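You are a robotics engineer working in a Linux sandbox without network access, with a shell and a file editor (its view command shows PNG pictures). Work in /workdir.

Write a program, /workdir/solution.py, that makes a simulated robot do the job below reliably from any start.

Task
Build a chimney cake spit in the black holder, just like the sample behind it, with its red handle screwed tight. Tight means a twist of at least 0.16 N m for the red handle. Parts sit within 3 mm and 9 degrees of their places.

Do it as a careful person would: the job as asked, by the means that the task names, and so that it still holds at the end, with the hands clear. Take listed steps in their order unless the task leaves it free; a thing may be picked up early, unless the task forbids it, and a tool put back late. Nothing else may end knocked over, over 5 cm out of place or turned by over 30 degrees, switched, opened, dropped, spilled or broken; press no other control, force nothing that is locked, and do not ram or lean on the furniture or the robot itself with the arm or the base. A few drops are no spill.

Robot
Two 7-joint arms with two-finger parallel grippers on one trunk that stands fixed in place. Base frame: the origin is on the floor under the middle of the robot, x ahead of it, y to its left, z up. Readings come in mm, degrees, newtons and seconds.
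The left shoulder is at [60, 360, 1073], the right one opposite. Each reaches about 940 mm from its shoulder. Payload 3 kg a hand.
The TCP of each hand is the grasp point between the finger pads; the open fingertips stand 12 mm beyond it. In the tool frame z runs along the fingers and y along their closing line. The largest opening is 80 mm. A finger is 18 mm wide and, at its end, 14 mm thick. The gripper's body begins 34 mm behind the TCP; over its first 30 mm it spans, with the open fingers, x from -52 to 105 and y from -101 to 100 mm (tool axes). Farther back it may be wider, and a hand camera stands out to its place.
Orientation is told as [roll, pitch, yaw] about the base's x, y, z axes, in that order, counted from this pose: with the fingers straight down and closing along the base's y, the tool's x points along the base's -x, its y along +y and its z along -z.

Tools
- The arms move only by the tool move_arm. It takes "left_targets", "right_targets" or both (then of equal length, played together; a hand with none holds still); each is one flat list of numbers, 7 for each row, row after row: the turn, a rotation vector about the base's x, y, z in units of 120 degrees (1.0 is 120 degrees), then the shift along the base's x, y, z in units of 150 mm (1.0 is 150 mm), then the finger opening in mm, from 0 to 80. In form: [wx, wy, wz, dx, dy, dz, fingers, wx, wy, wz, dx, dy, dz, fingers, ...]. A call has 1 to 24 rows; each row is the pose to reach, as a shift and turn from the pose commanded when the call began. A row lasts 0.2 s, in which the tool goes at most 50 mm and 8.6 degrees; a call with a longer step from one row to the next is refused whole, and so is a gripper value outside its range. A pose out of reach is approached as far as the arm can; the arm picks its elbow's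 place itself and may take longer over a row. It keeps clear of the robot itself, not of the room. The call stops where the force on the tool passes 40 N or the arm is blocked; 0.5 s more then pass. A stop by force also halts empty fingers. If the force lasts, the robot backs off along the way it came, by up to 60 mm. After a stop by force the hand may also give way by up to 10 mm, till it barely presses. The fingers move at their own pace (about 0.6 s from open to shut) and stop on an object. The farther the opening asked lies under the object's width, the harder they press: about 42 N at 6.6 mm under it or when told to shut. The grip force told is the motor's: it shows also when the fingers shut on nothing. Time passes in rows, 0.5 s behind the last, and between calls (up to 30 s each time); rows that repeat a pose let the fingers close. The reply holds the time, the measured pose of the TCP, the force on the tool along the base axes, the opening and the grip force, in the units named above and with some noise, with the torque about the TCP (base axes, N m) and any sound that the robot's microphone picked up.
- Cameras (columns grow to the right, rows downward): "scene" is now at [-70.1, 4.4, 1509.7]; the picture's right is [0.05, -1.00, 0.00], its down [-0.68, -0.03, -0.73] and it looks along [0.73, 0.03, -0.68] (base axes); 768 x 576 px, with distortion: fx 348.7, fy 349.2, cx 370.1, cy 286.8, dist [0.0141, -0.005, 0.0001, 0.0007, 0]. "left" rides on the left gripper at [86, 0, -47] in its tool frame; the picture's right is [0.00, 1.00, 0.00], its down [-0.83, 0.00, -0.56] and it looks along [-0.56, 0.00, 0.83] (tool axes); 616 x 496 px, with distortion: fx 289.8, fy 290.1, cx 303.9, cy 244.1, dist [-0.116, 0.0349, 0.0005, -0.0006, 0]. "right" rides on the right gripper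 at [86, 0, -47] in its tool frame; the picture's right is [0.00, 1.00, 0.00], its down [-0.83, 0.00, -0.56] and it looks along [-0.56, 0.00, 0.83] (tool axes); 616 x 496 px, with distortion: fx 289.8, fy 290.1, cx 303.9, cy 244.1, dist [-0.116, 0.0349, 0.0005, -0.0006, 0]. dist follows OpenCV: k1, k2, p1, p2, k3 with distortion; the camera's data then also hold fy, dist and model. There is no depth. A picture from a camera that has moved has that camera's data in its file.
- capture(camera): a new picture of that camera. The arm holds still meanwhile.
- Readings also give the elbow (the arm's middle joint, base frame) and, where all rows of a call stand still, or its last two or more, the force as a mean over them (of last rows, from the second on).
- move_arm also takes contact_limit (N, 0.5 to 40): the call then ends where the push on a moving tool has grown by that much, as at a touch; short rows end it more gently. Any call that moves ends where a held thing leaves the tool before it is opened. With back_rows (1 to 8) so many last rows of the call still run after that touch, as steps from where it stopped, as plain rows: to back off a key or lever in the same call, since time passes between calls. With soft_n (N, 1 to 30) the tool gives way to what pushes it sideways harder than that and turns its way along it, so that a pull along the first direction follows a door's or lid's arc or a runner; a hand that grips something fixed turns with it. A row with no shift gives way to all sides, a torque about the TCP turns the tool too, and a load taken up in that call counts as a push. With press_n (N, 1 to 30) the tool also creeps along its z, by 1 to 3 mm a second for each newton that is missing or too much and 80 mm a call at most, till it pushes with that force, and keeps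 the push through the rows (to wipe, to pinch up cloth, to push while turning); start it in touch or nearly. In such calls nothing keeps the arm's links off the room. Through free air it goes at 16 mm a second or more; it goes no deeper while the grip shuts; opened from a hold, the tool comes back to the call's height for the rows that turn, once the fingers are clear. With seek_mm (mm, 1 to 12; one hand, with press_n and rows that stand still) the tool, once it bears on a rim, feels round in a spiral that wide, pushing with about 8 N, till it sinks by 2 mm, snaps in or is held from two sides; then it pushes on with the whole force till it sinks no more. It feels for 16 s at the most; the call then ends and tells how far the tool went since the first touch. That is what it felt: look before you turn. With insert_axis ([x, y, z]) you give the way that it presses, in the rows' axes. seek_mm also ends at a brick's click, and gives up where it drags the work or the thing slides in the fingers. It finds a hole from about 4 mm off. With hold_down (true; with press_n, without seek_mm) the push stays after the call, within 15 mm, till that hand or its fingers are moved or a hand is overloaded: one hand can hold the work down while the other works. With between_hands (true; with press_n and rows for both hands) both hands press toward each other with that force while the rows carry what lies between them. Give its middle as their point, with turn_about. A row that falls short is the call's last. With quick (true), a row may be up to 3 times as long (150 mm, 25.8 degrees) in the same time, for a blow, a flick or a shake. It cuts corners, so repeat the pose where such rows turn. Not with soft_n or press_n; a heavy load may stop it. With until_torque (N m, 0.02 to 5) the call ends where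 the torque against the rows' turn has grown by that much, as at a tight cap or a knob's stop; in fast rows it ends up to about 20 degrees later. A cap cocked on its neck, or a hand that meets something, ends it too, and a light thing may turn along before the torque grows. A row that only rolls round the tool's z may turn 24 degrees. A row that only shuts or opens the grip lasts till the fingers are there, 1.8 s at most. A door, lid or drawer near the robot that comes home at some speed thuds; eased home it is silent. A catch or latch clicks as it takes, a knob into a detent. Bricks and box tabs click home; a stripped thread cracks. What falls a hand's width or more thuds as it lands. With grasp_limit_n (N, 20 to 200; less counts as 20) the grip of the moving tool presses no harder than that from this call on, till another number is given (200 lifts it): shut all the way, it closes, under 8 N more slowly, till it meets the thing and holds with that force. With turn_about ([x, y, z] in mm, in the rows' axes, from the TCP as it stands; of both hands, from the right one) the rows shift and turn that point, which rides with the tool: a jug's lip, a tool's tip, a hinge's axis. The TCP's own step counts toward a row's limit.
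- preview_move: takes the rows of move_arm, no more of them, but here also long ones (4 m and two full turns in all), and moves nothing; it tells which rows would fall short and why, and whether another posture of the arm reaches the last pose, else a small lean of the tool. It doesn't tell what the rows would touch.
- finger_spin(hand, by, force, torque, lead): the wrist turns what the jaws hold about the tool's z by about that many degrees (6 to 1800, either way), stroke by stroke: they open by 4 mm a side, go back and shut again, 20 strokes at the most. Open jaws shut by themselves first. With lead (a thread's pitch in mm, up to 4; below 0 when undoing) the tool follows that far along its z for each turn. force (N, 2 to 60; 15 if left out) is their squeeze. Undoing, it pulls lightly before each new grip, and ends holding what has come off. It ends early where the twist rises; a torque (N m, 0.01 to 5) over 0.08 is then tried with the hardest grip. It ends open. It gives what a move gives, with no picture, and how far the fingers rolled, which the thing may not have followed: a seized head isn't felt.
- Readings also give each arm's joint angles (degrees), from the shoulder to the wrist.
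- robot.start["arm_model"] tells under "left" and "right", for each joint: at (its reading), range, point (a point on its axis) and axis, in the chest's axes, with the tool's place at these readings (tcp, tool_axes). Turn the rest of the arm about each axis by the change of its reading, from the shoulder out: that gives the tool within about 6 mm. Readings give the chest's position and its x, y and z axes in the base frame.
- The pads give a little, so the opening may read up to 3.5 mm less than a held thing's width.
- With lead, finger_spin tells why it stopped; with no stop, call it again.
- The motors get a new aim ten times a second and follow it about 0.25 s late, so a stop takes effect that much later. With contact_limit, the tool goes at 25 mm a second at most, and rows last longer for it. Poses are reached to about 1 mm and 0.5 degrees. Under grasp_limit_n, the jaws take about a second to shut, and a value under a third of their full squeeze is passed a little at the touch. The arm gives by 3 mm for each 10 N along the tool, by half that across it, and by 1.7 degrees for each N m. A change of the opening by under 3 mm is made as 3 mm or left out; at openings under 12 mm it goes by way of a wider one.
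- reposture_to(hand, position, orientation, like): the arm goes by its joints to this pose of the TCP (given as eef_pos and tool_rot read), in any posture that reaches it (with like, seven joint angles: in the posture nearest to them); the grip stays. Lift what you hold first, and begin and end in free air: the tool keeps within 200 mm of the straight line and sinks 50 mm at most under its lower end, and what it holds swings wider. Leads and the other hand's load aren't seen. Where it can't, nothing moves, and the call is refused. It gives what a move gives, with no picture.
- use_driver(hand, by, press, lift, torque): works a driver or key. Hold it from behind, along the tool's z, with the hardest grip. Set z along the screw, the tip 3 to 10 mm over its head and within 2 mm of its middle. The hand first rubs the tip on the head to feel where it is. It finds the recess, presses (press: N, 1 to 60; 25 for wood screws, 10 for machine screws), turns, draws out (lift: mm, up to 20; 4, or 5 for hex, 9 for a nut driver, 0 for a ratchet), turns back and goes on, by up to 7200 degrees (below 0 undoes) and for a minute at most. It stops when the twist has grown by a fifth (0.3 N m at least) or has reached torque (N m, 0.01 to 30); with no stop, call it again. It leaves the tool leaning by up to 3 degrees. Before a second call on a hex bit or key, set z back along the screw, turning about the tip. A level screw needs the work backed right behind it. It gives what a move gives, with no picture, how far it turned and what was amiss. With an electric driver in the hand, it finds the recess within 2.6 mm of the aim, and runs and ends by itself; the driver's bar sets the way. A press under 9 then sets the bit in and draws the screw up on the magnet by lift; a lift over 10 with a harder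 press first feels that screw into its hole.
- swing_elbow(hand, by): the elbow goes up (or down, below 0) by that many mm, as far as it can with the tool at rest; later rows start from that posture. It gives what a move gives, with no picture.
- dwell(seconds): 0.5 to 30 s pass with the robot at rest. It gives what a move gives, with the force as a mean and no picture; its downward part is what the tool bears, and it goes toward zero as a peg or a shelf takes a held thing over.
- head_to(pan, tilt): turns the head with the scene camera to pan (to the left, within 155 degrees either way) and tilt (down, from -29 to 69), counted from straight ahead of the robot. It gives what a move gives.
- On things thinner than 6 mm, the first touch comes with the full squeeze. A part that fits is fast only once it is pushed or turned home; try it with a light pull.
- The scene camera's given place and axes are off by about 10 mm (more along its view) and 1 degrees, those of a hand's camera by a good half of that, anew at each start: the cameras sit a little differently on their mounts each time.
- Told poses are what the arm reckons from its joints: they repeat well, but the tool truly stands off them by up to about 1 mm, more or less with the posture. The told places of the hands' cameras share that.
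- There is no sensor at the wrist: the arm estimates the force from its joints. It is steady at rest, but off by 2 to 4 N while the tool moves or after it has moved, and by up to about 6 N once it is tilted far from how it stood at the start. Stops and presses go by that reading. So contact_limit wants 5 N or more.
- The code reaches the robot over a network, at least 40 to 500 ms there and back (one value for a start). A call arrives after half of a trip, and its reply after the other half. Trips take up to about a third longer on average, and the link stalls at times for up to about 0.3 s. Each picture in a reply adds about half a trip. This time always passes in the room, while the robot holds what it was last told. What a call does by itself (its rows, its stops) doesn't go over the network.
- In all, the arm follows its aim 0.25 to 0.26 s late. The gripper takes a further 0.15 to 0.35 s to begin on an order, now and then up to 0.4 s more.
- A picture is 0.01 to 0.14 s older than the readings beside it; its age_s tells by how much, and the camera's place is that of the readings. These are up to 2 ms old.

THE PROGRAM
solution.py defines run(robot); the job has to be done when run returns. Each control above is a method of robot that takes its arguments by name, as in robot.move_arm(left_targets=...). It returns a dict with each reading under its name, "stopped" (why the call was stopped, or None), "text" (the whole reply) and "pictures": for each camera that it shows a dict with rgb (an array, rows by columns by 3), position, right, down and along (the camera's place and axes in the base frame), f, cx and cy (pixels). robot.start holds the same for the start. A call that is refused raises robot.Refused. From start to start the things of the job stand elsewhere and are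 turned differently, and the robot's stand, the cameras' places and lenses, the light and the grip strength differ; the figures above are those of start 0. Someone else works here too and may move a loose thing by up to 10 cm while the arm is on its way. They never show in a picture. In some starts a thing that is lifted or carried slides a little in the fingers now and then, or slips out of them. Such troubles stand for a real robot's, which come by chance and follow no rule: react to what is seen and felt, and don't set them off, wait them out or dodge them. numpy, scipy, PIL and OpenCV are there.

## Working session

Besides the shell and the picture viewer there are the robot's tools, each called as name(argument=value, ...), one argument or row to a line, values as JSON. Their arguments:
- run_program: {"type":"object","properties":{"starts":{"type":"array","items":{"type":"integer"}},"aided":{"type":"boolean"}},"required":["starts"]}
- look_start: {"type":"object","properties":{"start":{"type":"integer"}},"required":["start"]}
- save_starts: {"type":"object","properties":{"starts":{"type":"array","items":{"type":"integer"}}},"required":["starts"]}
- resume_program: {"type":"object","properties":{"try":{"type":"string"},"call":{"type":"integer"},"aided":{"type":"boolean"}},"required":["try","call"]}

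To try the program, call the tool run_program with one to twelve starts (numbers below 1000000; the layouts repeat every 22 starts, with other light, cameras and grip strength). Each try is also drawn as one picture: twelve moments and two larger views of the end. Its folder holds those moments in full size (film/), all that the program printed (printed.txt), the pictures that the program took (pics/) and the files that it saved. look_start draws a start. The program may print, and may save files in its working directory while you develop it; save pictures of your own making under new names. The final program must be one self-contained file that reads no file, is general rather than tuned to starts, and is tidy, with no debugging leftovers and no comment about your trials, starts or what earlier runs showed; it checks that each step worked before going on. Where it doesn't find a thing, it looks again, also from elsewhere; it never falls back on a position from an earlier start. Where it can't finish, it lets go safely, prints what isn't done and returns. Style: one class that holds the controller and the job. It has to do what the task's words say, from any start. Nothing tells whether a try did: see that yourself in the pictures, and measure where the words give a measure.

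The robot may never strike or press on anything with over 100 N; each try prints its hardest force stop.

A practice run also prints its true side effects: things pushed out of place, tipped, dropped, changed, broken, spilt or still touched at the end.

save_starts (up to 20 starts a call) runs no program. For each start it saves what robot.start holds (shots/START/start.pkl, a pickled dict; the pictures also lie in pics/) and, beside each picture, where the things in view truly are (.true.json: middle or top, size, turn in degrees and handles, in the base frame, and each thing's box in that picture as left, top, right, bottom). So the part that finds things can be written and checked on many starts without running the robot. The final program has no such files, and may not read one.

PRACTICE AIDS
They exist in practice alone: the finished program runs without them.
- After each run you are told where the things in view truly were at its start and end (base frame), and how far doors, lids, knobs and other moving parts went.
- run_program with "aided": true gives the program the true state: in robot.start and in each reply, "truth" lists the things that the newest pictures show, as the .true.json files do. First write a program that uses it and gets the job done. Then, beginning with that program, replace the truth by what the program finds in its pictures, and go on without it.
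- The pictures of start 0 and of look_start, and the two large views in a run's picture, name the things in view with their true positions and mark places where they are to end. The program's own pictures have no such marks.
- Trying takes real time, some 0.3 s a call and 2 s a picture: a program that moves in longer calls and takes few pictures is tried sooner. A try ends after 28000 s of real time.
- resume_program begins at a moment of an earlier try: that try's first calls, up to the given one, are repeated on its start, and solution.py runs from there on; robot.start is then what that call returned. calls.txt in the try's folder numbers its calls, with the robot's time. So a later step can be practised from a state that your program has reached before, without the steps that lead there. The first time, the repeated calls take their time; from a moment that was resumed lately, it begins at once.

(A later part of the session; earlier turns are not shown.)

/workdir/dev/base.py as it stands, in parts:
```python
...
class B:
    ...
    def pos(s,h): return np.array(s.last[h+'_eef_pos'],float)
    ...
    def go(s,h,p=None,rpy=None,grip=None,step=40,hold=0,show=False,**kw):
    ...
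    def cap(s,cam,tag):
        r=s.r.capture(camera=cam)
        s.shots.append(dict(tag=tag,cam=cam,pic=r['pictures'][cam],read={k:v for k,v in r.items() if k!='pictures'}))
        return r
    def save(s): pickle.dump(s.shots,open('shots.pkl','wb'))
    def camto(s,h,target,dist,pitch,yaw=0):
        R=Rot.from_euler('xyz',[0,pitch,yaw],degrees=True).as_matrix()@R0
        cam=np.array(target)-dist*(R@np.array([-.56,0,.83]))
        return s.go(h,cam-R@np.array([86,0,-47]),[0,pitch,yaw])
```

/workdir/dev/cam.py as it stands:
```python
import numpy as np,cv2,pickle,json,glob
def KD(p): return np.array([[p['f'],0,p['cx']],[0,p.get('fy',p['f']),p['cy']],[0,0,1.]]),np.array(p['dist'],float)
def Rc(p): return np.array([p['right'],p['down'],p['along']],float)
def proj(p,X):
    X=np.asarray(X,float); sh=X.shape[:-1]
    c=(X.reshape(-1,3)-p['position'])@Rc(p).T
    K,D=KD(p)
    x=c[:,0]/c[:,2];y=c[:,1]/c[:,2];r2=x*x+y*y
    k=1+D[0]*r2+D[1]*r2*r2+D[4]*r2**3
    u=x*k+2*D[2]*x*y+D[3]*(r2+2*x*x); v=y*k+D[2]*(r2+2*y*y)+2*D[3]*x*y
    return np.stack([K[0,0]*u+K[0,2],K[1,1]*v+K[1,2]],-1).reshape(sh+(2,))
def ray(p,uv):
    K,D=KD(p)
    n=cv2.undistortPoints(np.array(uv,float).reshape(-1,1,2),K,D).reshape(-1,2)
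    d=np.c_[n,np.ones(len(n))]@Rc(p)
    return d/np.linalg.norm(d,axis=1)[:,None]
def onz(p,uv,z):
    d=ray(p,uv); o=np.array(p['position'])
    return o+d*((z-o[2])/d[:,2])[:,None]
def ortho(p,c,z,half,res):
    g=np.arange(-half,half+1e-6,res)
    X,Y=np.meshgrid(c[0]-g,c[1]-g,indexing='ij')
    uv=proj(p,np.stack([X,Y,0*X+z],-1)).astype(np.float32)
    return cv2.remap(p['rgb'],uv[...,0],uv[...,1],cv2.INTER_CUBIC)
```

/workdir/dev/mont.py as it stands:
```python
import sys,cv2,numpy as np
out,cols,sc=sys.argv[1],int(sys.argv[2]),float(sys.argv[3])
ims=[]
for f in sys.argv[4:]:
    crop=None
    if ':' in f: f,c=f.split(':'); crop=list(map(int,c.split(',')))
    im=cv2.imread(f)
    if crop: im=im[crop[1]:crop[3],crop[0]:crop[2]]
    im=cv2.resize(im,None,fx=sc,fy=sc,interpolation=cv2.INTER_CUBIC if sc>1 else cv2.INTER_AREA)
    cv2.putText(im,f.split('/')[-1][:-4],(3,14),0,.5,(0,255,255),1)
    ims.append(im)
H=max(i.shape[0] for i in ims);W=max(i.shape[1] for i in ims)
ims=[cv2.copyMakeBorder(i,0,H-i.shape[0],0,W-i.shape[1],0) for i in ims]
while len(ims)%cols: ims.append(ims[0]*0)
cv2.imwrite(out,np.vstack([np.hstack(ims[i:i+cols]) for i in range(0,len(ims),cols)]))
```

View /workdir/dev/a.png

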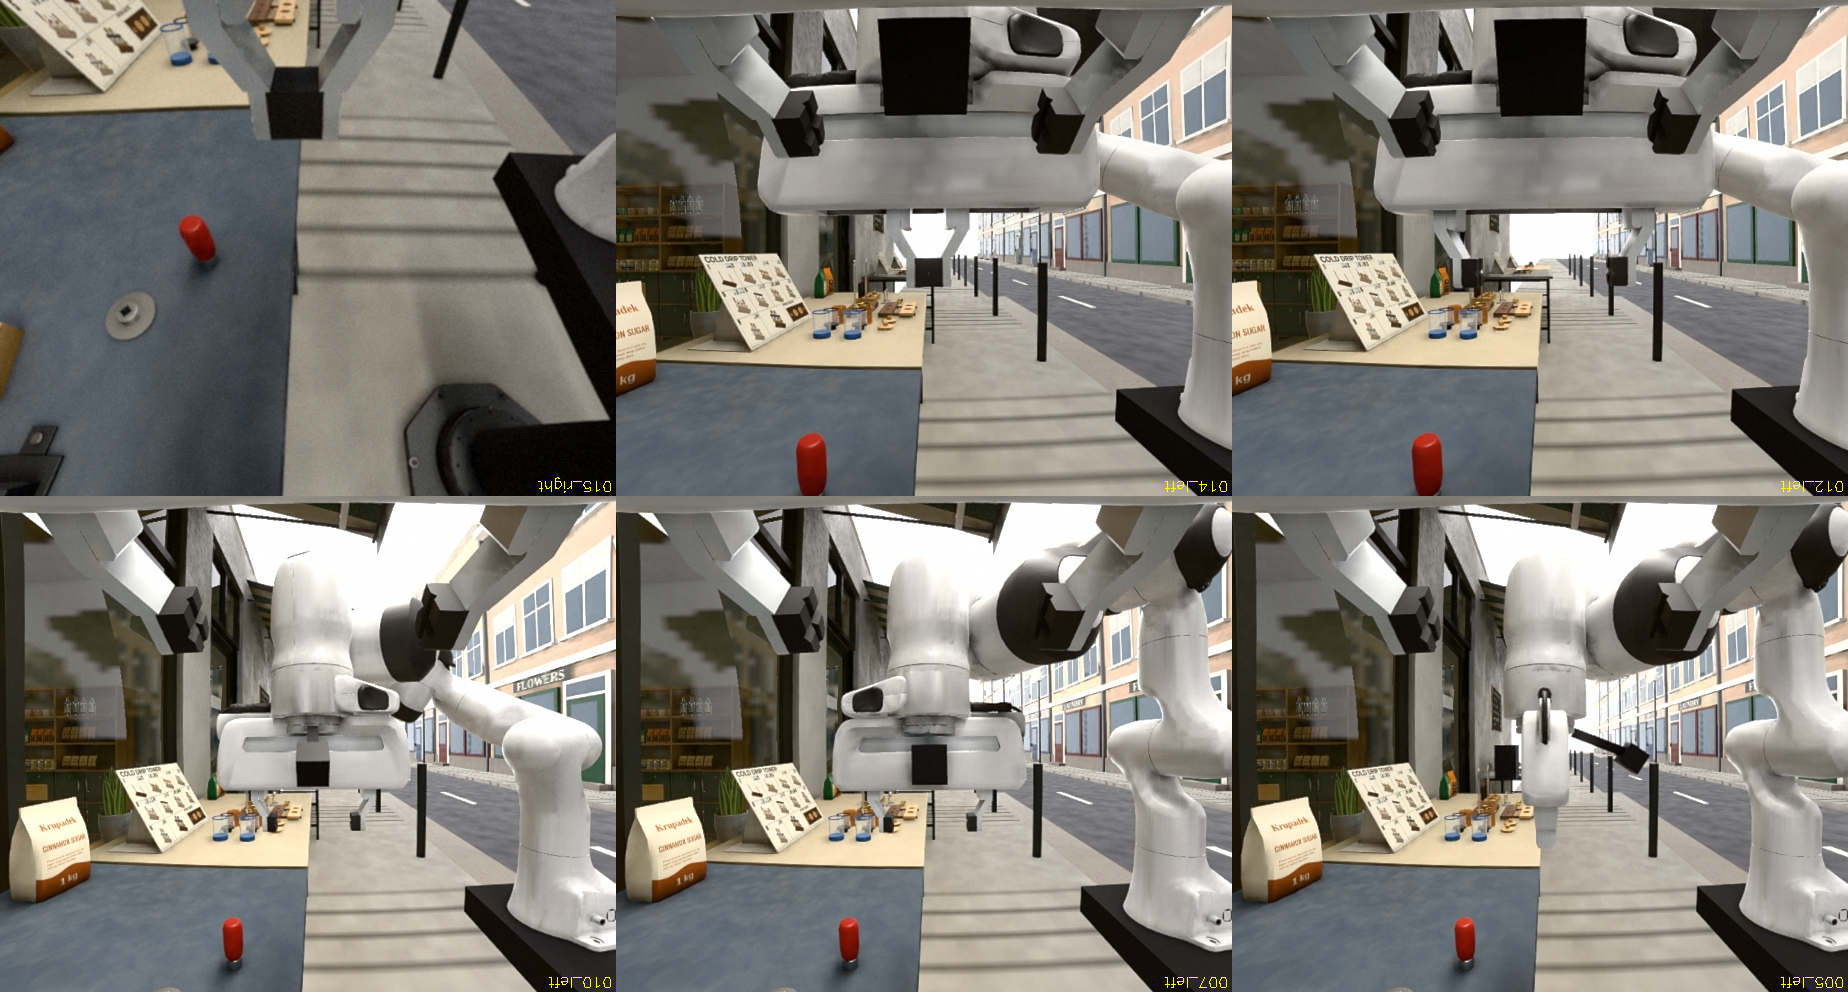

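View /workdir/runs/005_start0/film.png

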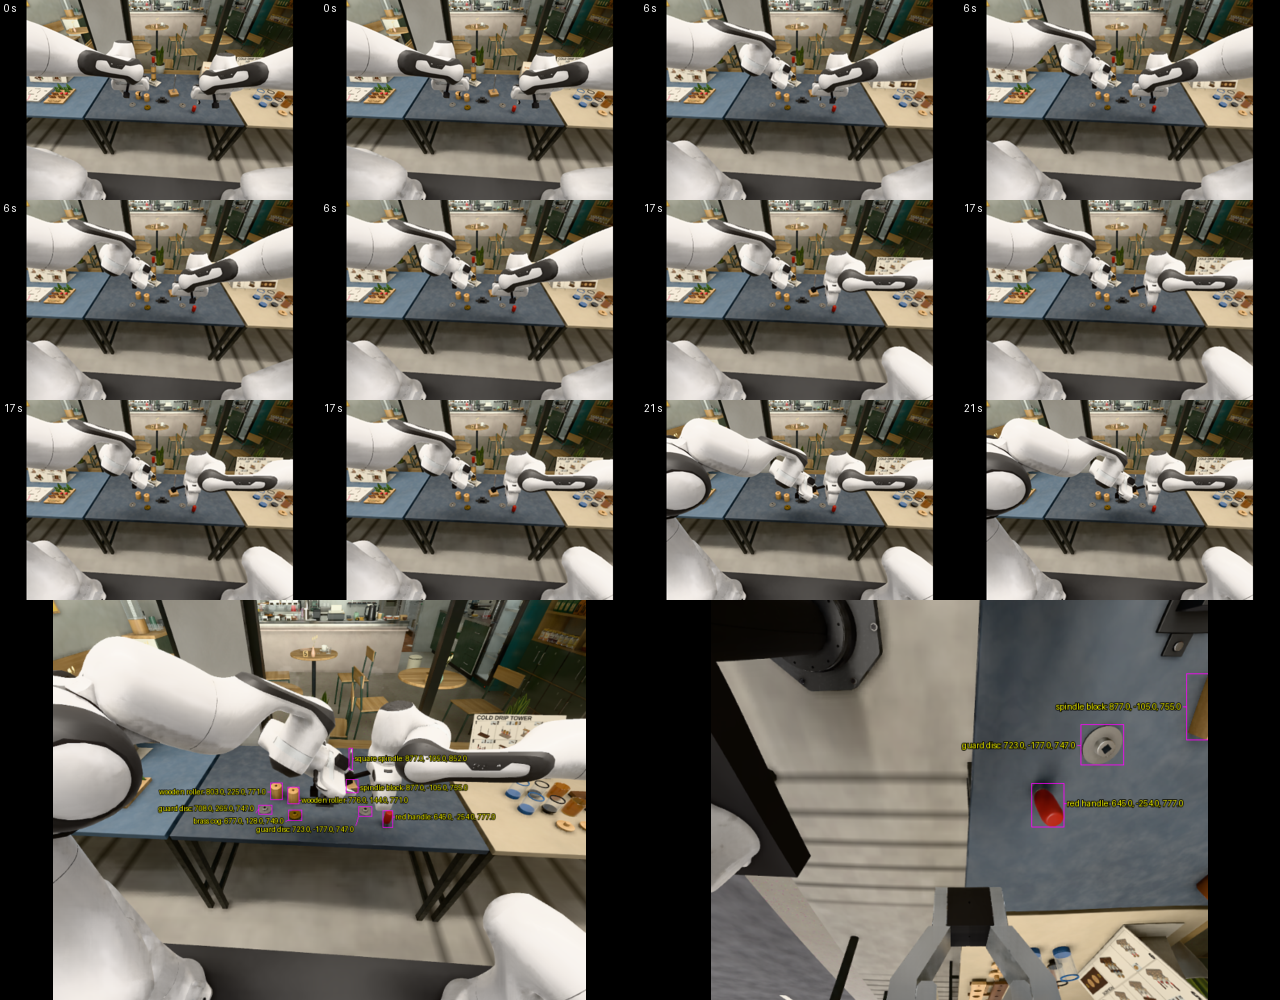

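```bash
cd /workdir; cat > dev/side.py <<'E'
import sys; sys.path.insert(0,'dev')
from cam import *
S=pickle.load(open('runs/005_start0/shots.pkl','rb'))
def side(sh,half,z0,z1,res):
    p=sh['pic']; t=np.array(sh['read'].get('right_eef_pos',[520,-150,1000]))
    X,Z=np.meshgrid(np.arange(-half,half,res),np.arange(z1,z0,-res))
    uv=proj(p,np.stack([t[0]-X,0*X+t[1],t[2]+Z],-1)).astype(np.float32)
    im=cv2.remap(p['rgb'],uv[...,0],uv[...,1],cv2.INTER_CUBIC)
    for x in range(-half,half,20):
        for z in range(z0,z1,20):
            cv2.circle(im,(int((x+half)/res),int((z1-z)/res)),2 if x*z else 3,(255,0,0) if x*z else (0,255,0),-1)
    return im
print(S[0]['read'].keys())
a=side(S[0],120,-20,300,.33); b=side(S[3],60,-20,140,.165)
cv2.imwrite('dev/a.png',np.hstack([a,b])[...,::-1])
E
python3 dev/side.py
```

```text
dict_keys(['stopped', 'text', 'taken', 'truth'])
```

View /workdir/dev/a.png

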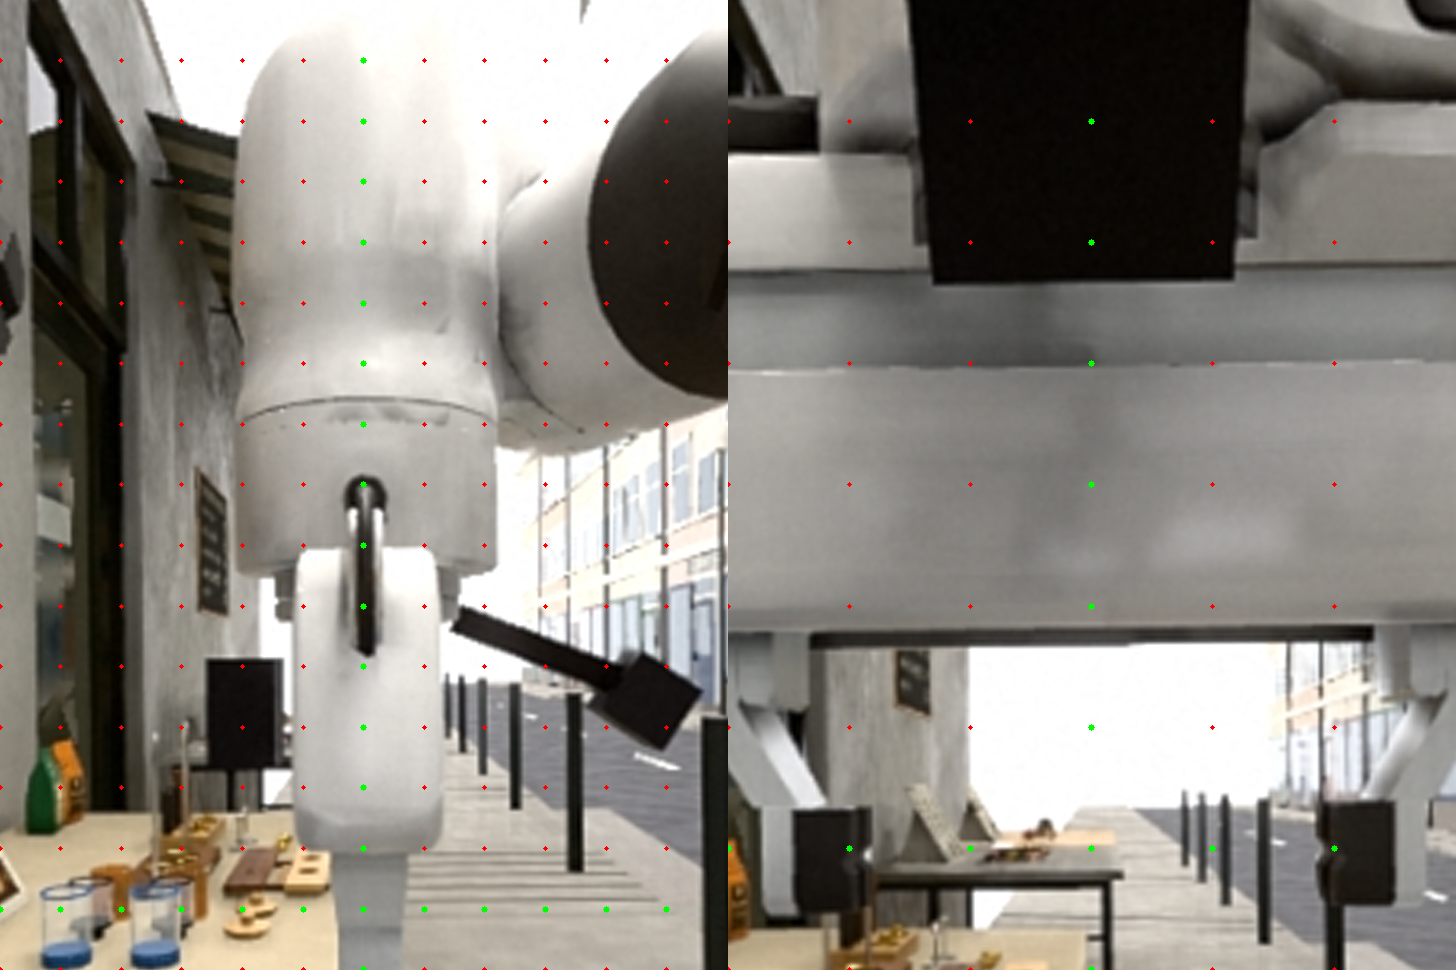

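```bash
cd /workdir; cat >> dev/base.py <<'E'
    def truth(s,name,near=None):
        L=[t for t in s.last.get('truth',[]) if t['name']==name]
        if not L: return None
        if near is not None: L.sort(key=lambda t:np.linalg.norm(np.array(t['centre'])-near))
        return L[0]
    def tr(s,name,near=None):
        t=s.truth(name,near)
        print('   TRUE',name,None if t is None else (t['centre'],t['yaw'],t['tilt'],t['foot_top_z']))
        return t
    def fine(s,h,p,rpy,n=3):
        for i in range(n):
            s.go(h,p,rpy,hold=1)
            if np.linalg.norm(s.pos(h)-p)<.35: break
E
cat dev/base.py > solution.py; cat >> solution.py <<'E'
def run(robot):
    b=B(robot)
    b.go('left',[500,330,1000],[0,0,0])
    b.go('right',[700,-50,1020],[0,0,25])
    for z in (1010,1020,1030,1040):
        b.go('right',[760,0,z],[0,0,25],hold=2); print(b.last['right_joint angles'])
    print(b.last['text'])
    print(robot.preview_move(right_targets=[0,0,0,.2,0,0,80])['text'])
    b.go('right',[720,-130,1000],[0,-30,15])
    y=15; u=np.array([np.cos(np.radians(y)),np.sin(np.radians(y)),0]); P=np.array([877,-105,850.]); o=[0,-60,y]
    b.go('right',P-70*u,o); b.cap('right','sp70')
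    for i in range(3):
        b.last=robot.dwell(seconds=.5); print(b.pos('right'),b.last['right_tool_rot'])
    b.fine('right',P,o,5); b.cap('right','sp0')
    b.go('right',grip=0,hold=5); b.cap('right','spg'); b.tr('square spindle')
    b.go('right',P+[0,0,70],o,step=10); b.cap('right','splift'); b.tr('square spindle')
    o=[0,-60,0]
    b.fine('right',[760,0,900],o,5); b.cap('right','over'); b.tr('square spindle')
    b.go('left',[740,150,950],[0,-20,-80])
    b.camto('left',[760,0,790],170,-10,-80); b.cap('left','watch')
    b.go('right',[760,0,855],o,step=3,contact_limit=7,show=True); b.cap('right','in'); b.cap('left','watch'); b.tr('square spindle')
    b.save()
E
```

```text
(no output)
```

run_program(
  starts=[0],
  aided=true,
)

```text
start 0: the program ran to its end; ended at 38 s after 35 calls; force stops 1, the hardest at 48 N; side effects: spit spindle is still touched; picture: runs/006_start0/film.png
truly, at the start (base frame, mm): square spindle middle [877.0, -105.0, 852.0], turned -75.0 degrees; brass cog middle [677.0, 128.0, 749.0], turned -91.0 degrees; wooden roller middle [776.0, 144.0, 771.0], turned -106.0 degrees; guard disc middle [723.0, -177.0, 747.0], turned -41.0 degrees; wooden roller middle [803.0, 225.0, 771.0], turned -124.0 degrees; guard disc middle [708.0, 265.0, 747.0], turned -126.0 degrees; red handle middle [645.0, -254.0, 777.0], turned -97.0 degrees
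truly, at the end (base frame, mm): square spindle middle [767.0, -20.0, 885.0], turned -90.0 degrees; brass cog middle [677.0, 128.0, 749.0], turned -91.0 degrees; wooden roller middle [776.0, 144.0, 771.0], turned -106.0 degrees; guard disc middle [723.0, -177.0, 747.0], turned -41.0 degrees; wooden roller middle [803.0, 225.0, 771.0], turned -124.0 degrees; guard disc middle [708.0, 265.0, 747.0], turned -126.0 degrees; red handle middle [645.0, -254.0, 777.0], turned -97.0 degrees; spindle block middle [877.0, -105.0, 755.0], turned -75.0 degrees; sample spit middle [1060.0, 100.0, 886.0], turned -121.0 degrees
 15.3] F [-3.0, -0.9, -4.4] M [0.11, -0.34, -0.07] gap 10.0 41.7 None 26.0
   TRUE square spindle ([877.0, -105.0, 921.0], -75.0, 0, [814.0, 1029.0])
right -> [760   0 900] [0, -60, 0] at [760.5, -0.2, 900.2] [0.1, -60.3, -0.4] F [-3.1, 0.7, -1.9] M [-0.17, -0.14, 0.06] gap 10.0 41.8 None 27.9
right -> [760   0 900] [0, -60, 0] at [759.5, 0.2, 899.7] [-0.7, -60.0, 0.7] F [-2.7, 1.0, -2.3] M [-0.16, -0.19, -0.02] gap 10.0 42.0 None 28.9
right -> [760   0 900] [0, -60, 0] at [759.4, 0.2, 900.2] [0.4, -60.0, -0.2] F [-2.6, 0.1, -3.1] M [-0.13, -0.2, 0.1] gap 10.0 41.8 None 29.8
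right -> [760   0 900] [0, -60, 0] at [760.8, 0.1, 899.8] [0.3, -60.0, -0.2] F [-3.2, -0.8, -2.5] M [-0.14, -0.16, 0.19] gap 10.0 42.2 None 30.8
right -> [760   0 900] [0, -60, 0] at [760.1, 0.1, 900.1] [-0.3, -60.0, 0.0] F [-2.8, -0.1, -2.6] M [-0.1, -0.26, 0.06] gap 10.0 42.1 None 31.8
   TRUE square spindle ([760.0, 0.0, 902.0], -90.0, 0, [795.0, 1010.0])
left -> [740 150 950] [0, -20, -80] at [740.0, 149.1, 950.8] [-0.2, -19.9, -80.0] F [0.2, 0.0, -1.5] M [-0.13, -0.08, -0.03] gap 80.0 0.0 None 34.7
left -> [755.6  25.  881.1] [0, -10, -80] at [751.0, 97.5, 919.0] [-1.2, -13.5, -81.8] F [-0.4, 2.9, -0.8] M [-0.4, -0.01, 0.1] gap 80.0 0.1 stopped in row 4 (left hand): the force on the tool passed its limit at 48 N (the readings are from after the stop) (hand on the other arm); the commanded pose is now the measured one 35.9
clock: 37.8
left_eef_pos: [751.1, 100.9, 915.8]
left_tool_rot: [-0.7, -13.2, -81.8]
left_ft_force: [1.1, 2.8, -0.3]
left_moment: [-0.12, 0.07, -0.02]
left_finger_gap: 80.0
left_grip_force: 0.0
left_joint angles: [13.6, 40.6, 6.1, 83.9, 10.6, 50.9, -70.3]
left_elbow: [318.1, 288.9, 1260.1]
right_eef_pos: [766.9, -20.1, 883.5]
right_tool_rot: [-2.8, -60.1, 2.5]
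right_ft_force: [-0.7, -0.6, -3.4]
right_moment: [-0.1, -0.3, 0.05]
right_finger_gap: 10.0
right_grip_force: 42.7
right_joint angles: [70.0, 67.7, -49.5, 96.6, 28.0, -12.4, 31.7]
right_elbow: [226.1, -88.0, 1143.0]
right joints allow a turn about the tool's z of: [130.0, -350.0]
chest position: [0.2, 0.0, 1073.0]
chest axes: [[1.0, 0.0, -0.0001], [0.0, 1.0, 0.0001], [0.0001, -0.0001, 1.0]]
head pan, tilt: [2.7, 42.9]
stops so far: 1, the hardest at 48 N
stopped in row 6 (right hand): the force on the tool changed by as much as was asked (hand on the other arm); the commanded pose now lies on the row's line, as far along as the tool got
   TRUE square spindle ([767.0, -20.0, 885.0], -90.0, 1, [778.0, 993.0])
```

```bash
cd /workdir; cut -c1-330 runs/006_start0/printed.txt | grep -v '^left_\|^chest\|^head' | head -48; P=runs/006_start0/pics; python3 dev/mont.py dev/a.png 3 1 $(ls $P/*.png | tail -8 | sed '2d;7d')
```

```text
left -> [ 500  330 1000] [0, 0, 0] at [500.1, 330.8, 999.6] [-0.2, 0.0, -0.1] F [0.3, 1.0, -0.9] M [0.05, 0.01, 0.0] gap 80.0 0.0 None 1.4
right -> [ 700  -50 1020] [0, 0, 25] at [700.0, -49.8, 1019.6] [-0.1, 0.0, 24.8] F [-0.8, -0.5, -0.4] M [0.11, -0.09, -0.15] gap 80.0 0.0 None 3.6
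right -> [ 760    0 1010] [0, 0, 25] at [759.5, -0.4, 1010.3] [-0.1, -0.2, 25.3] F [-1.0, -0.2, 1.2] M [0.08, -0.07, -0.1] gap 80.0 0.0 None 5.1
[22.0, 55.6, 12.2, 42.4, -10.2, 82.6, 4.9]
right -> [ 760    0 1020] [0, 0, 25] at [760.7, 0.3, 1019.9] [0.1, 0.3, 24.8] F [-0.1, 0.0, 0.0] M [-0.01, 0.08, -0.08] gap 80.0 0.0 None 6.3
[23.0, 59.2, 11.8, 34.3, -10.0, 87.4, 4.8]
right -> [ 760    0 1030] [0, 0, 25] at [759.8, -0.0, 1030.4] [0.0, -0.1, 25.1] F [-0.7, -1.1, 0.1] M [0.19, 0.02, 0.05] gap 80.0 0.0 None 7.5
[23.0, 58.3, 11.9, 34.4, -10.1, 87.8, 4.5]
right -> [ 760    0 1040] [0, 0, 25] at [758.3, 0.1, 1039.8] [0.0, 0.0, 25.1] F [0.8, -1.7, -0.2] M [0.18, 0.13, -0.03] gap 80.0 0.1 None 8.8
[24.8, 64.0, 10.6, 22.3, -9.5, 94.0, 3.7]
clock: 8.8
right_eef_pos: [758.3, 0.1, 1039.8]
right_tool_rot: [0.0, 0.0, 25.1]
right_ft_force: [0.8, -1.7, -0.2]
right_mean force: [0.12, -1.81, -0.29]
right_moment: [0.18, 0.13, -0.03]
right_finger_gap: 80.0
right_grip_force: 0.1
right_joint angles: [24.8, 64.0, 10.6, 22.3, -9.5, 94.0, 3.7]
right_elbow: [343.8, -211.9, 1139.1]
right joints allow a turn about the tool's z of: [110.0, 0.0]
right hand would fall short: row 1 (row 1: the arm is stretched; short by 31.0 mm and 0.0 degrees; no clear posture reaches the last pose from here; it does with the tool turned by [13.0, -27.0, 0.0] degrees about the base axes)
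right -> [ 720 -130 1000] [0, -30, 15] at [721.9, -130.0, 1000.1] [0.1, -30.2, 14.7] F [-1.3, -0.4, 0.3] M [-0.05, 0.02, -0.1] gap 80.0 0.0 None 11.1
right -> [ 809.4 -123.1  850. ] [0, -60, 15] at [809.2, -122.9, 851.3] [0.3, -59.7, 15.1] F [-2.6, -1.1, 0.8] M [-0.12, -0.06, 0.09] gap 80.0 0.1 None 12.7
[ 809.4 -123.   850.2] [-0.1, -59.9, 15.3]
[ 809.4 -123.   850.2] [-0.1, -59.9, 15.3]
[ 809.4 -123.   850.2] [-0.1, -59.9, 15.3]
right -> [ 877. -105.  850.] [0, -60, 15] at [876.9, -105.7, 849.5] [-0.1, -59.9, 15.3] F [-3.4, -0.5, 0.0] M [-0.08, -0.08, 0.02] gap 80.0 0.1 None 17.2
right -> [ 877. -105.  850.] [0, -60, 15] at [876.8, -104.4, 850.2] [-0.1, -59.9, 14.8] F [-2.6, -1.0, 0.3] M [-0.06, 0.0, 0.09] gap 80.0 0.0 None 18.2
right -> [ 877. -105.  850.] [0, -60, 15] at [877.1, -105.0, 850.6] [-0.1, -60.0, 15.3] F [-2.1, -0.9, 0.3] M [-0.19, -0.01, 0.01] gap 80.0 0.0 None 19.3
right -> [ 877. -105.  850.] [0, -60, 15] at [877.0, -104.8, 849.1] [-0.1, -59.9, 14.8] F [-1.1, -1.0, -0.3] M [-0.23, -0.03, 0.1] gap 80.0 0.2 None 20.3
right -> [ 877. -105.  850.] [0, -60, 15] at [877.1, -105.3, 850.7] [0.9, -60.0, 14.4] F [-1.3, 0.5, -0.6] M [-0.2, -0.08, -0.11] gap 80.0 0.0 None 21.2
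right -> None None at [877.1, -105.2, 850.7] [0.8, -60.0, 14.5] F [-1.2, 0.2, -0.3] M [-0.22, -0.08, -0.11] gap 10.0 41.7 None 23.9
   TRUE square spindle ([877.0, -105.0, 853.0], -75.0, 0, [745.0, 960.0])
right -> [ 877. -105.  920.] [0, -60, 15] at [876.9, -105.1, 919.5] [-0.1, -59.9, 15.3] F [-3.0, -0.9, -4.4] M [0.11, -0.34, -0.07] gap 10.0 41.7 None 26.0
   TRUE square spindle ([877.0, -105.0, 921.0], -75.0, 0, [814.0, 1029.0])
right -> [760   0 900] [0, -60, 0] at [760.5, -0.2, 900.2] [0.1, -60.3, -0.4] F [-3.1, 0.7, -1.9] M [-0.17, -0.14, 0.06] gap 10.0 41.8 None 27.9
right -> [760   0 900] [0, -60, 0] at [759.5, 0.2, 899.7] [-0.7, -60.0, 0.7] F [-2.7, 1.0, -2.3] M [-0.16, -0.19, -0.02] gap 10.0 42.0 None 28.9
right -> [760   0 900] [0, -60, 0] at [759.4, 0.2, 900.2] [0.4, -60.0, -0.2] F [-2.6, 0.1, -3.1] M [-0.13, -0.2, 0.1] gap 10.0 41.8 None 29.8
right -> [760   0 900] [0, -60, 0] at [760.8, 0.1, 899.8] [0.3, -60.0, -0.2] F [-3.2, -0.8, -2.5] M [-0.14, -0.16, 0.19] gap 10.0 42.2 None 30.8
right -> [760   0 900] [0, -60, 0] at [760.1, 0.1, 900.1] [-0.3, -60.0, 0.0] F [-2.8, -0.1, -2.6] M [-0.1, -0.26, 0.06] gap 10.0 42.1 None 31.8
   TRUE square spindle ([760.0, 0.0, 902.0], -90.0, 0, [795.0, 1010.0])
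left -> [740 150 950] [0, -20, -80] at [740.0, 149.1, 950.8] [-0.2, -19.9, -80.0] F [0.2, 0.0, -1.5] M [-0.13, -0.08, -0.03] gap 80.0 0.0 None 34.7
left -> [755.6  25.  881.1] [0, -10, -80] at [751.0, 97.5, 919.0] [-1.2, -13.5, -81.8] F [-0.4, 2.9, -0.8] M [-0.4, -0.01, 0.1] gap 80.0 0.1 stopped in row 4 (left hand): the force on the tool passed its limit at 48 N (the readings are from after the stop) (hand on the other arm); the commanded pose is now the measured one 35.9
clock: 37.8
right_eef_pos: [766.9, -20.1, 883.5]
right_tool_rot: [-2.8, -60.1, 2.5]
right_ft_force: [-0.7, -0.6, -3.4]
```

View /workdir/dev/a.png

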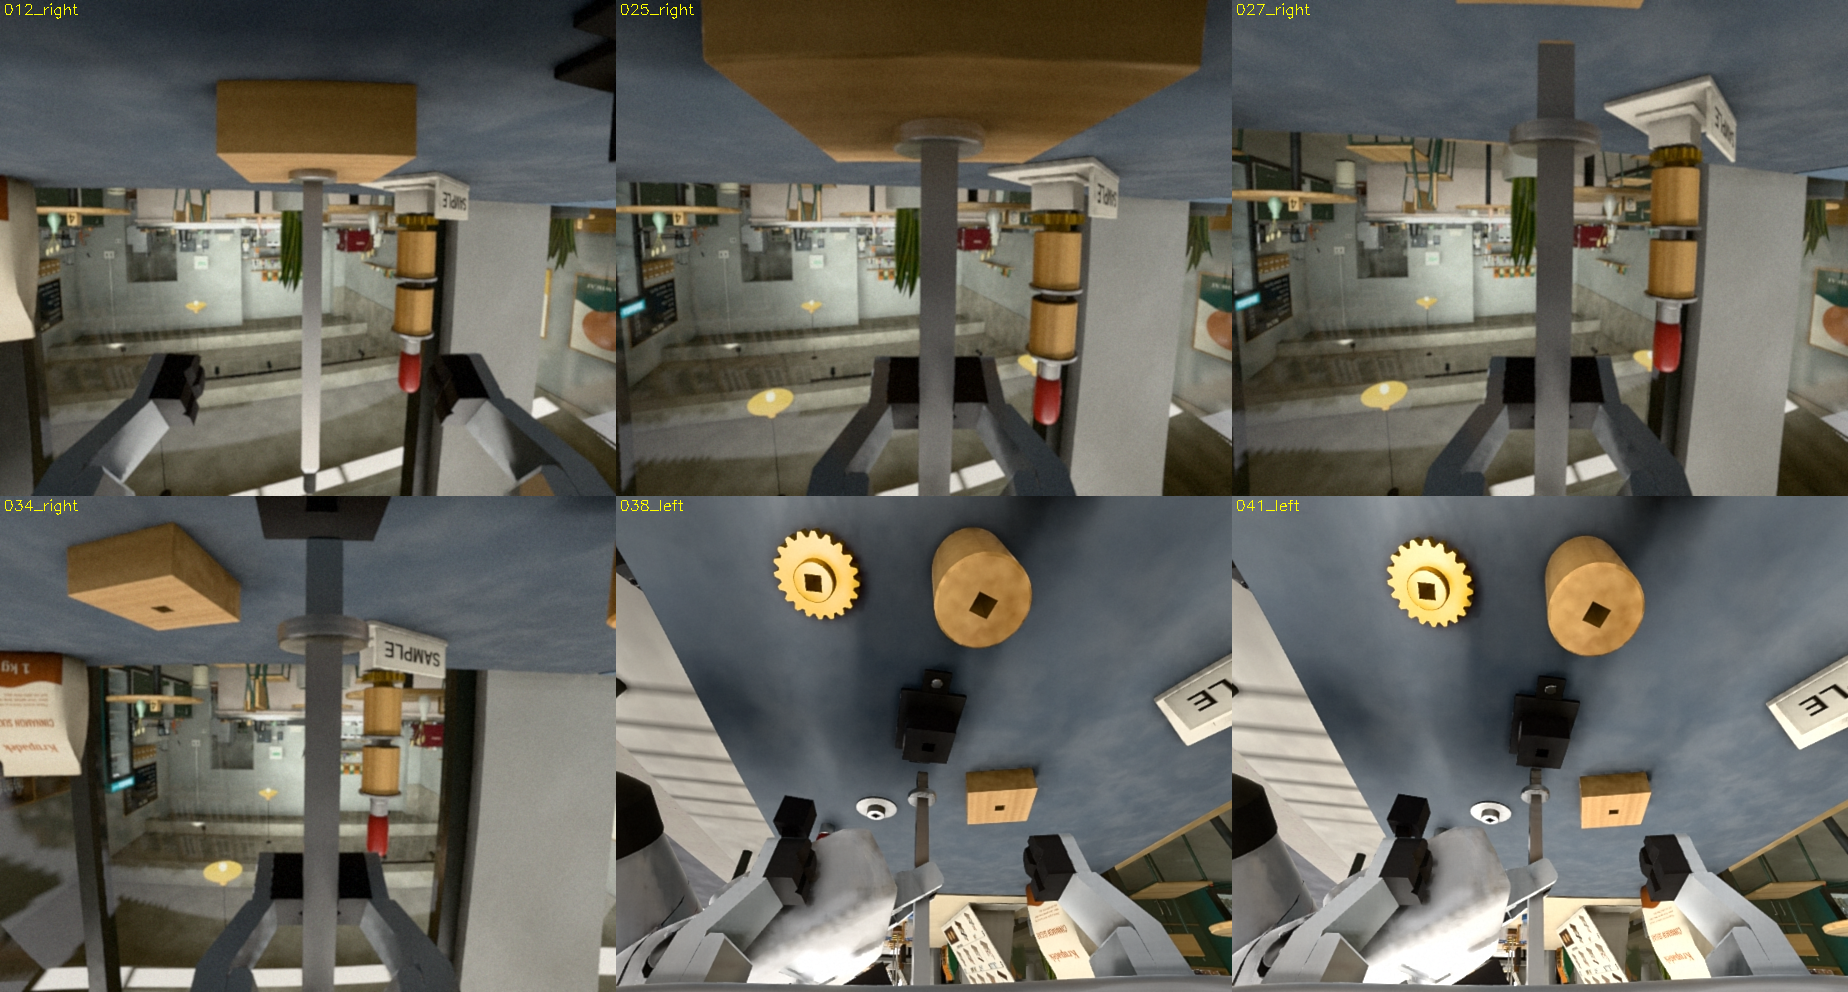

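```bash
cd /workdir; cat > dev/base.py <<'E'
import numpy as np, pickle, cv2
from scipy.spatial.transform import Rotation as Rot
R0=np.diag([-1.,1,-1])
def E(rpy): return Rot.from_euler('xyz',rpy,degrees=True)
def U(y): return np.array([np.cos(np.radians(y)),np.sin(np.radians(y)),0])
Z=np.array([0,0,1.])
class B:
    def __init__(s,robot):
        s.r=robot; s.last=robot.start; s.shots=[]
        if 'clock' not in s.last: s.last=robot.dwell(seconds=.5)
        s.grip={h:float(np.clip(s.last[h+'_finger_gap'],0,80)) for h in('left','right')}
        s.cp={};s.cr={}
        for h in s.grip:
            if s.last[h+'_grip_force']>5: s.grip[h]=0
            s.sync(h)
    def sync(s,h): s.cp[h]=s.pos(h); s.cr[h]=s.rot(h)
    def pos(s,h): return np.array(s.last[h+'_eef_pos'],float)
    def rot(s,h): return E(s.last[h+'_tool_rot'])
    def line(s,h):
        L=s.last
        print(h[0],np.round(s.cp[h],1),'err',np.round(s.pos(h)-s.cp[h],1),np.round((s.rot(h)*s.cr[h].inv()).as_rotvec(degrees=True),1),'F',L[h+'_ft_force'],'M',L[h+'_moment'],'gap',L[h+'_finger_gap'],L[h+'_grip_force'],L['stopped'] or '',L['clock'],[l for l in L['text'].split('\n') if not l.startswith(('left','right','chest','head','clock','stop'))] or '')
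    def go(s,h,p=None,rpy=None,grip=None,step=40,astep=8,hold=0,show=False,**kw):
        if grip is not None: s.grip[h]=grip
        d=np.zeros(3) if p is None else np.array(p,float)-s.cp[h]
        w=np.zeros(3) if rpy is None else (E(rpy)*s.cr[h].inv()).as_rotvec(degrees=True)
        n=int(max(1,np.ceil(np.linalg.norm(d)/step),np.ceil(np.linalg.norm(w)/astep)))
        n=min(n,24-hold)
        rows=[]
        for i in list(range(1,n+1))+[n]*hold:
            rows+=list(w*i/n/120)+list(d*i/n/150)+[s.grip[h]]
        s.last=s.r.move_arm(**{h+'_targets':[float(x) for x in rows]},**kw)
        s.cp[h]=s.cp[h]+d
        if rpy is not None: s.cr[h]=E(rpy)
        s.line(h)
        if show: print(s.last['text'])
        if s.last['stopped'] or 'press_n' in kw or 'soft_n' in kw or np.linalg.norm(s.pos(h)-s.cp[h])>6: s.sync(h)
        return s.last
    def dw(s,h,t=.5): s.last=s.r.dwell(seconds=t); s.line(h)
    def cap(s,cam,tag):
        r=s.r.capture(camera=cam)
        s.shots.append(dict(tag=tag,cam=cam,pic=r['pictures'][cam],truth=r.get('truth'),read={k:v for k,v in s.last.items() if k!='pictures'}))
        if 'truth' in r: s.last['truth']=r['truth']
        return r
    def save(s): pickle.dump(s.shots,open('shots.pkl','wb'))
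    def camto(s,h,target,dist,pitch,yaw=0):
        R=Rot.from_euler('xyz',[0,pitch,yaw],degrees=True).as_matrix()@R0
        cam=np.array(target)-dist*(R@np.array([-.56,0,.83]))
        return s.go(h,cam-R@np.array([86,0,-47]),[0,pitch,yaw],hold=2)
    def truth(s,name,near=None):
        L=[t for t in s.last.get('truth',[]) if t['name']==name]
        if not L: return None
        if near is not None: L.sort(key=lambda t:np.linalg.norm(np.array(t['centre'])-near))
        return L[0]
    def tr(s,name,near=None):
        t=s.truth(name,near)
        print('   TRUE',name,None if t is None else (t['centre'],t['yaw'],t['tilt'],t['foot_top_z']))
        return t
E
cat dev/base.py > solution.py; cat >> solution.py <<'E'
def run(robot):
    b=B(robot)
    b.go('left',[480,450,1000],[0,0,0])
    h='right'
    b.go(h,[720,-130,950],[0,-30,15])
    y=15; u=U(y); P=np.array([877,-105,860.]); o=[0,-56,y]
    b.go(h,P-70*u,o); b.dw(h); b.dw(h)
    b.go(h,P,o,step=15); b.dw(h); b.dw(h)
    b.go(h,grip=0); b.cap(h,'spg'); b.tr('square spindle')
    b.go(h,P+[0,0,70],o,step=10)
    o=[0,-56,0]
    b.go(h,[760,0,910],o); b.dw(h); b.dw(h)
    for d in ([.5,0,0],[1,0,0],[1,.5,0],[1,1,0],[0,0,0]):
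        b.go(h,np.array([760,0,910])+d,o); b.dw(h)
    b.cap(h,'over'); b.tr('square spindle')
    b.go(h,[760,0,865],o,step=3,contact_limit=7); b.cap(h,'in'); b.tr('square spindle')
    b.save()
E
```

```text
(no output)
```

run_program(
  starts=[0],
  aided=true,
)

```text
start 0: the program ran to its end; ended at 31 s after 27 calls; force stops 0; side effects: spit spindle is still touched; picture: runs/007_start0/film.png
truly, at the start (base frame, mm): square spindle middle [877.0, -105.0, 852.0], turned -75.0 degrees; brass cog middle [677.0, 128.0, 749.0], turned -91.0 degrees; wooden roller middle [776.0, 144.0, 771.0], turned -106.0 degrees; guard disc middle [723.0, -177.0, 747.0], turned -41.0 degrees; wooden roller middle [803.0, 225.0, 771.0], turned -124.0 degrees; guard disc middle [708.0, 265.0, 747.0], turned -126.0 degrees; red handle middle [645.0, -254.0, 777.0], turned -97.0 degrees
truly, at the end (base frame, mm): square spindle middle [761.0, 0.0, 882.0], turned -90.0 degrees; brass cog middle [677.0, 128.0, 749.0], turned -91.0 degrees; wooden roller middle [776.0, 144.0, 771.0], turned -106.0 degrees; guard disc middle [723.0, -177.0, 747.0], turned -41.0 degrees; wooden roller middle [803.0, 225.0, 771.0], turned -124.0 degrees; guard disc middle [708.0, 265.0, 747.0], turned -126.0 degrees; red handle middle [645.0, -254.0, 777.0], turned -97.0 degrees; spindle block middle [877.0, -105.0, 755.0], turned -75.0 degrees; sample spit middle [1060.0, 100.0, 886.0], turned -121.0 degrees
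-0.07, -0.21, 0.01] gap 80.0 0.0  10.4 
r [ 877. -105.  860.] err [-0.1 -0.2  0.3] [-0.1 -0.  -0.1] F [-3.3, -0.2, -0.4] M [-0.07, -0.19, 0.0] gap 80.0 0.2  11.5 
r [ 877. -105.  860.] err [-0.2  0.   0.3] [-0.1 -0.  -0.1] F [-3.6, 0.5, -0.4] M [-0.03, -0.19, 0.01] gap 10.0 41.9  13.3 
   TRUE square spindle ([877.0, -105.0, 853.0], -75.0, 0, [745.0, 960.0])
r [ 877. -105.  930.] err [ 0.3 -0.1 -0.3] [-0.1 -0.  -0.2] F [-2.6, 0.1, -4.2] M [-0.06, -0.33, -0.05] gap 10.0 42.1  15.3 
r [760.   0. 910.] err [0.3 0.1 0.1] [ 0.1 -0.1 -0. ] F [-2.2, -0.2, -1.6] M [-0.23, 0.01, 0.06] gap 10.0 42.1  16.9 
r [760.   0. 910.] err [0.4 0.  0.2] [ 0.1 -0.1 -0. ] F [-2.2, -0.2, -1.5] M [-0.22, 0.01, 0.08] gap 10.0 42.0  17.9 
r [760.   0. 910.] err [0.3 0.  0.1] [ 0.1 -0.1 -0.1] F [-2.1, -0.2, -1.5] M [-0.22, 0.0, 0.08] gap 10.0 42.2  19.0 
r [760.5   0.  910. ] err [-0.1  0.   0.2] [ 0.1 -0.1 -0.1] F [-2.0, -0.2, -1.6] M [-0.22, 0.01, 0.08] gap 10.0 41.9  19.8 
r [760.5   0.  910. ] err [-0.1  0.   0.2] [ 0.1 -0.1 -0.1] F [-2.1, -0.2, -1.6] M [-0.23, 0.01, 0.08] gap 10.0 42.3  20.9 
r [761.   0. 910.] err [ 0.4 -0.1 -0.4] [ 0.1 -0.1 -0.1] F [-2.6, -0.3, -1.2] M [-0.15, 0.04, 0.04] gap 10.0 42.3  21.6 
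r [761.   0. 910.] err [ 0.3  0.  -0.2] [ 0.1 -0.1 -0. ] F [-2.6, -0.2, -1.1] M [-0.15, 0.04, 0.04] gap 10.0 41.8  22.7 
r [7.61e+02 5.00e-01 9.10e+02] err [0.4 0.5 0.4] [ 0.1 -0.1 -0.1] F [-2.5, -0.8, -1.5] M [-0.15, -0.04, 0.02] gap 10.0 42.1  23.5 
r [7.61e+02 5.00e-01 9.10e+02] err [0.4 0.3 0.2] [ 0.1 -0.1 -0.1] F [-2.6, -0.8, -1.5] M [-0.15, -0.03, 0.02] gap 10.0 42.3  24.5 
r [761.   1. 910.] err [ 0.4 -0.2  0.3] [ 0.1 -0.1 -0. ] F [-2.5, -0.9, -1.5] M [-0.15, -0.03, 0.02] gap 10.0 41.5  25.3 
r [761.   1. 910.] err [ 0.4 -0.2  0.3] [ 0.1 -0.1 -0.1] F [-2.6, -0.8, -1.5] M [-0.15, -0.04, 0.02] gap 10.0 42.4  26.4 
r [760.   0. 910.] err [-0.1  0.5  0.6] [ 0.1 -0.1 -0. ] F [-1.8, -0.8, -2.0] M [-0.11, -0.07, 0.11] gap 10.0 42.2  27.1 
r [760.   0. 910.] err [0.  0.4 0.1] [ 0.1 -0.1 -0.1] F [-1.6, -1.0, -2.3] M [-0.12, -0.1, 0.11] gap 10.0 42.2  28.2 
   TRUE square spindle ([760.0, 0.0, 902.0], -90.0, 0, [795.0, 1010.0])
r [760.   0. 865.] err [ 0.2  0.3 24. ] [ 0.1 -0.1 -0. ] F [-1.4, -1.3, 0.6] M [-0.1, -0.04, 0.23] gap 10.0 42.1 stopped in row 10 (right hand): the force on the tool changed by as much as was asked; the commanded pose now lies on the row's line, as far along as the tool got 30.8 
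   TRUE square spindle ([761.0, 0.0, 882.0], -90.0, 0, [774.0, 989.0])
```

```bash
cd /workdir; cut -c1-130 runs/007_start0/printed.txt
```

```text
l [ 480.  450. 1000.] err [0.2 0.6 0.3] [-0.2  0.  -0.1] F [1.1, -1.0, -1.0] M [0.2, -0.15, -0.03] gap 80.0 0.0  2.0 
r [ 720. -130.  950.] err [-0.3  0.6 -1. ] [ 0.  -0.  -0.1] F [-0.3, -0.9, -0.4] M [-0.01, 0.06, 0.0] gap 80.0 0.1  4.1 
r [ 809.4 -123.1  860. ] err [-0.4 -0.4  0.3] [-0.1  0.1 -0.1] F [-2.5, -1.1, 0.3] M [-0.1, -0.12, 0.14] gap 80.0 0.0  5.7 
r [ 809.4 -123.1  860. ] err [-0.3  0.2 -0.1] [-0.1 -0.  -0.1] F [-2.5, -0.7, 0.2] M [-0.15, -0.06, 0.08] gap 80.0 0.0  6.7 
r [ 809.4 -123.1  860. ] err [-0.3  0.2  0. ] [-0.1 -0.  -0.1] F [-2.4, -0.7, 0.2] M [-0.15, -0.05, 0.09] gap 80.0 0.1  7.8 
r [ 877. -105.  860.] err [ 0.1 -0.5  0.1] [-0.2  0.1 -0.1] F [-3.4, -0.4, -0.5] M [-0.07, -0.2, 0.02] gap 80.0 0.2  9.4 
r [ 877. -105.  860.] err [-0.1 -0.3  0.3] [-0.1 -0.  -0.1] F [-3.3, -0.3, -0.5] M [-0.07, -0.21, 0.01] gap 80.0 0.0  10.4 
r [ 877. -105.  860.] err [-0.1 -0.2  0.3] [-0.1 -0.  -0.1] F [-3.3, -0.2, -0.4] M [-0.07, -0.19, 0.0] gap 80.0 0.2  11.5 
r [ 877. -105.  860.] err [-0.2  0.   0.3] [-0.1 -0.  -0.1] F [-3.6, 0.5, -0.4] M [-0.03, -0.19, 0.01] gap 10.0 41.9  13.3 
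   TRUE square spindle ([877.0, -105.0, 853.0], -75.0, 0, [745.0, 960.0])
r [ 877. -105.  930.] err [ 0.3 -0.1 -0.3] [-0.1 -0.  -0.2] F [-2.6, 0.1, -4.2] M [-0.06, -0.33, -0.05] gap 10.0 42.1  15.3 
r [760.   0. 910.] err [0.3 0.1 0.1] [ 0.1 -0.1 -0. ] F [-2.2, -0.2, -1.6] M [-0.23, 0.01, 0.06] gap 10.0 42.1  16.9 
r [760.   0. 910.] err [0.4 0.  0.2] [ 0.1 -0.1 -0. ] F [-2.2, -0.2, -1.5] M [-0.22, 0.01, 0.08] gap 10.0 42.0  17.9 
r [760.   0. 910.] err [0.3 0.  0.1] [ 0.1 -0.1 -0.1] F [-2.1, -0.2, -1.5] M [-0.22, 0.0, 0.08] gap 10.0 42.2  19.0 
r [760.5   0.  910. ] err [-0.1  0.   0.2] [ 0.1 -0.1 -0.1] F [-2.0, -0.2, -1.6] M [-0.22, 0.01, 0.08] gap 10.0 41.9  19.8 
r [760.5   0.  910. ] err [-0.1  0.   0.2] [ 0.1 -0.1 -0.1] F [-2.1, -0.2, -1.6] M [-0.23, 0.01, 0.08] gap 10.0 42.3  20.9 
r [761.   0. 910.] err [ 0.4 -0.1 -0.4] [ 0.1 -0.1 -0.1] F [-2.6, -0.3, -1.2] M [-0.15, 0.04, 0.04] gap 10.0 42.3  21.6 
r [761.   0. 910.] err [ 0.3  0.  -0.2] [ 0.1 -0.1 -0. ] F [-2.6, -0.2, -1.1] M [-0.15, 0.04, 0.04] gap 10.0 41.8  22.7 
r [7.61e+02 5.00e-01 9.10e+02] err [0.4 0.5 0.4] [ 0.1 -0.1 -0.1] F [-2.5, -0.8, -1.5] M [-0.15, -0.04, 0.02] gap 10.0 42.1  23.5 
r [7.61e+02 5.00e-01 9.10e+02] err [0.4 0.3 0.2] [ 0.1 -0.1 -0.1] F [-2.6, -0.8, -1.5] M [-0.15, -0.03, 0.02] gap 10.0 42.3  24.5 
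r [761.   1. 910.] err [ 0.4 -0.2  0.3] [ 0.1 -0.1 -0. ] F [-2.5, -0.9, -1.5] M [-0.15, -0.03, 0.02] gap 10.0 41.5  25.3 
r [761.   1. 910.] err [ 0.4 -0.2  0.3] [ 0.1 -0.1 -0.1] F [-2.6, -0.8, -1.5] M [-0.15, -0.04, 0.02] gap 10.0 42.4  26.4 
r [760.   0. 910.] err [-0.1  0.5  0.6] [ 0.1 -0.1 -0. ] F [-1.8, -0.8, -2.0] M [-0.11, -0.07, 0.11] gap 10.0 42.2  27.1 
r [760.   0. 910.] err [0.  0.4 0.1] [ 0.1 -0.1 -0.1] F [-1.6, -1.0, -2.3] M [-0.12, -0.1, 0.11] gap 10.0 42.2  28.2 
   TRUE square spindle ([760.0, 0.0, 902.0], -90.0, 0, [795.0, 1010.0])
r [760.   0. 865.] err [ 0.2  0.3 24. ] [ 0.1 -0.1 -0. ] F [-1.4, -1.3, 0.6] M [-0.1, -0.04, 0.23] gap 10.0 42.1 stopped in row 10
   TRUE square spindle ([761.0, 0.0, 882.0], -90.0, 0, [774.0, 989.0])
```

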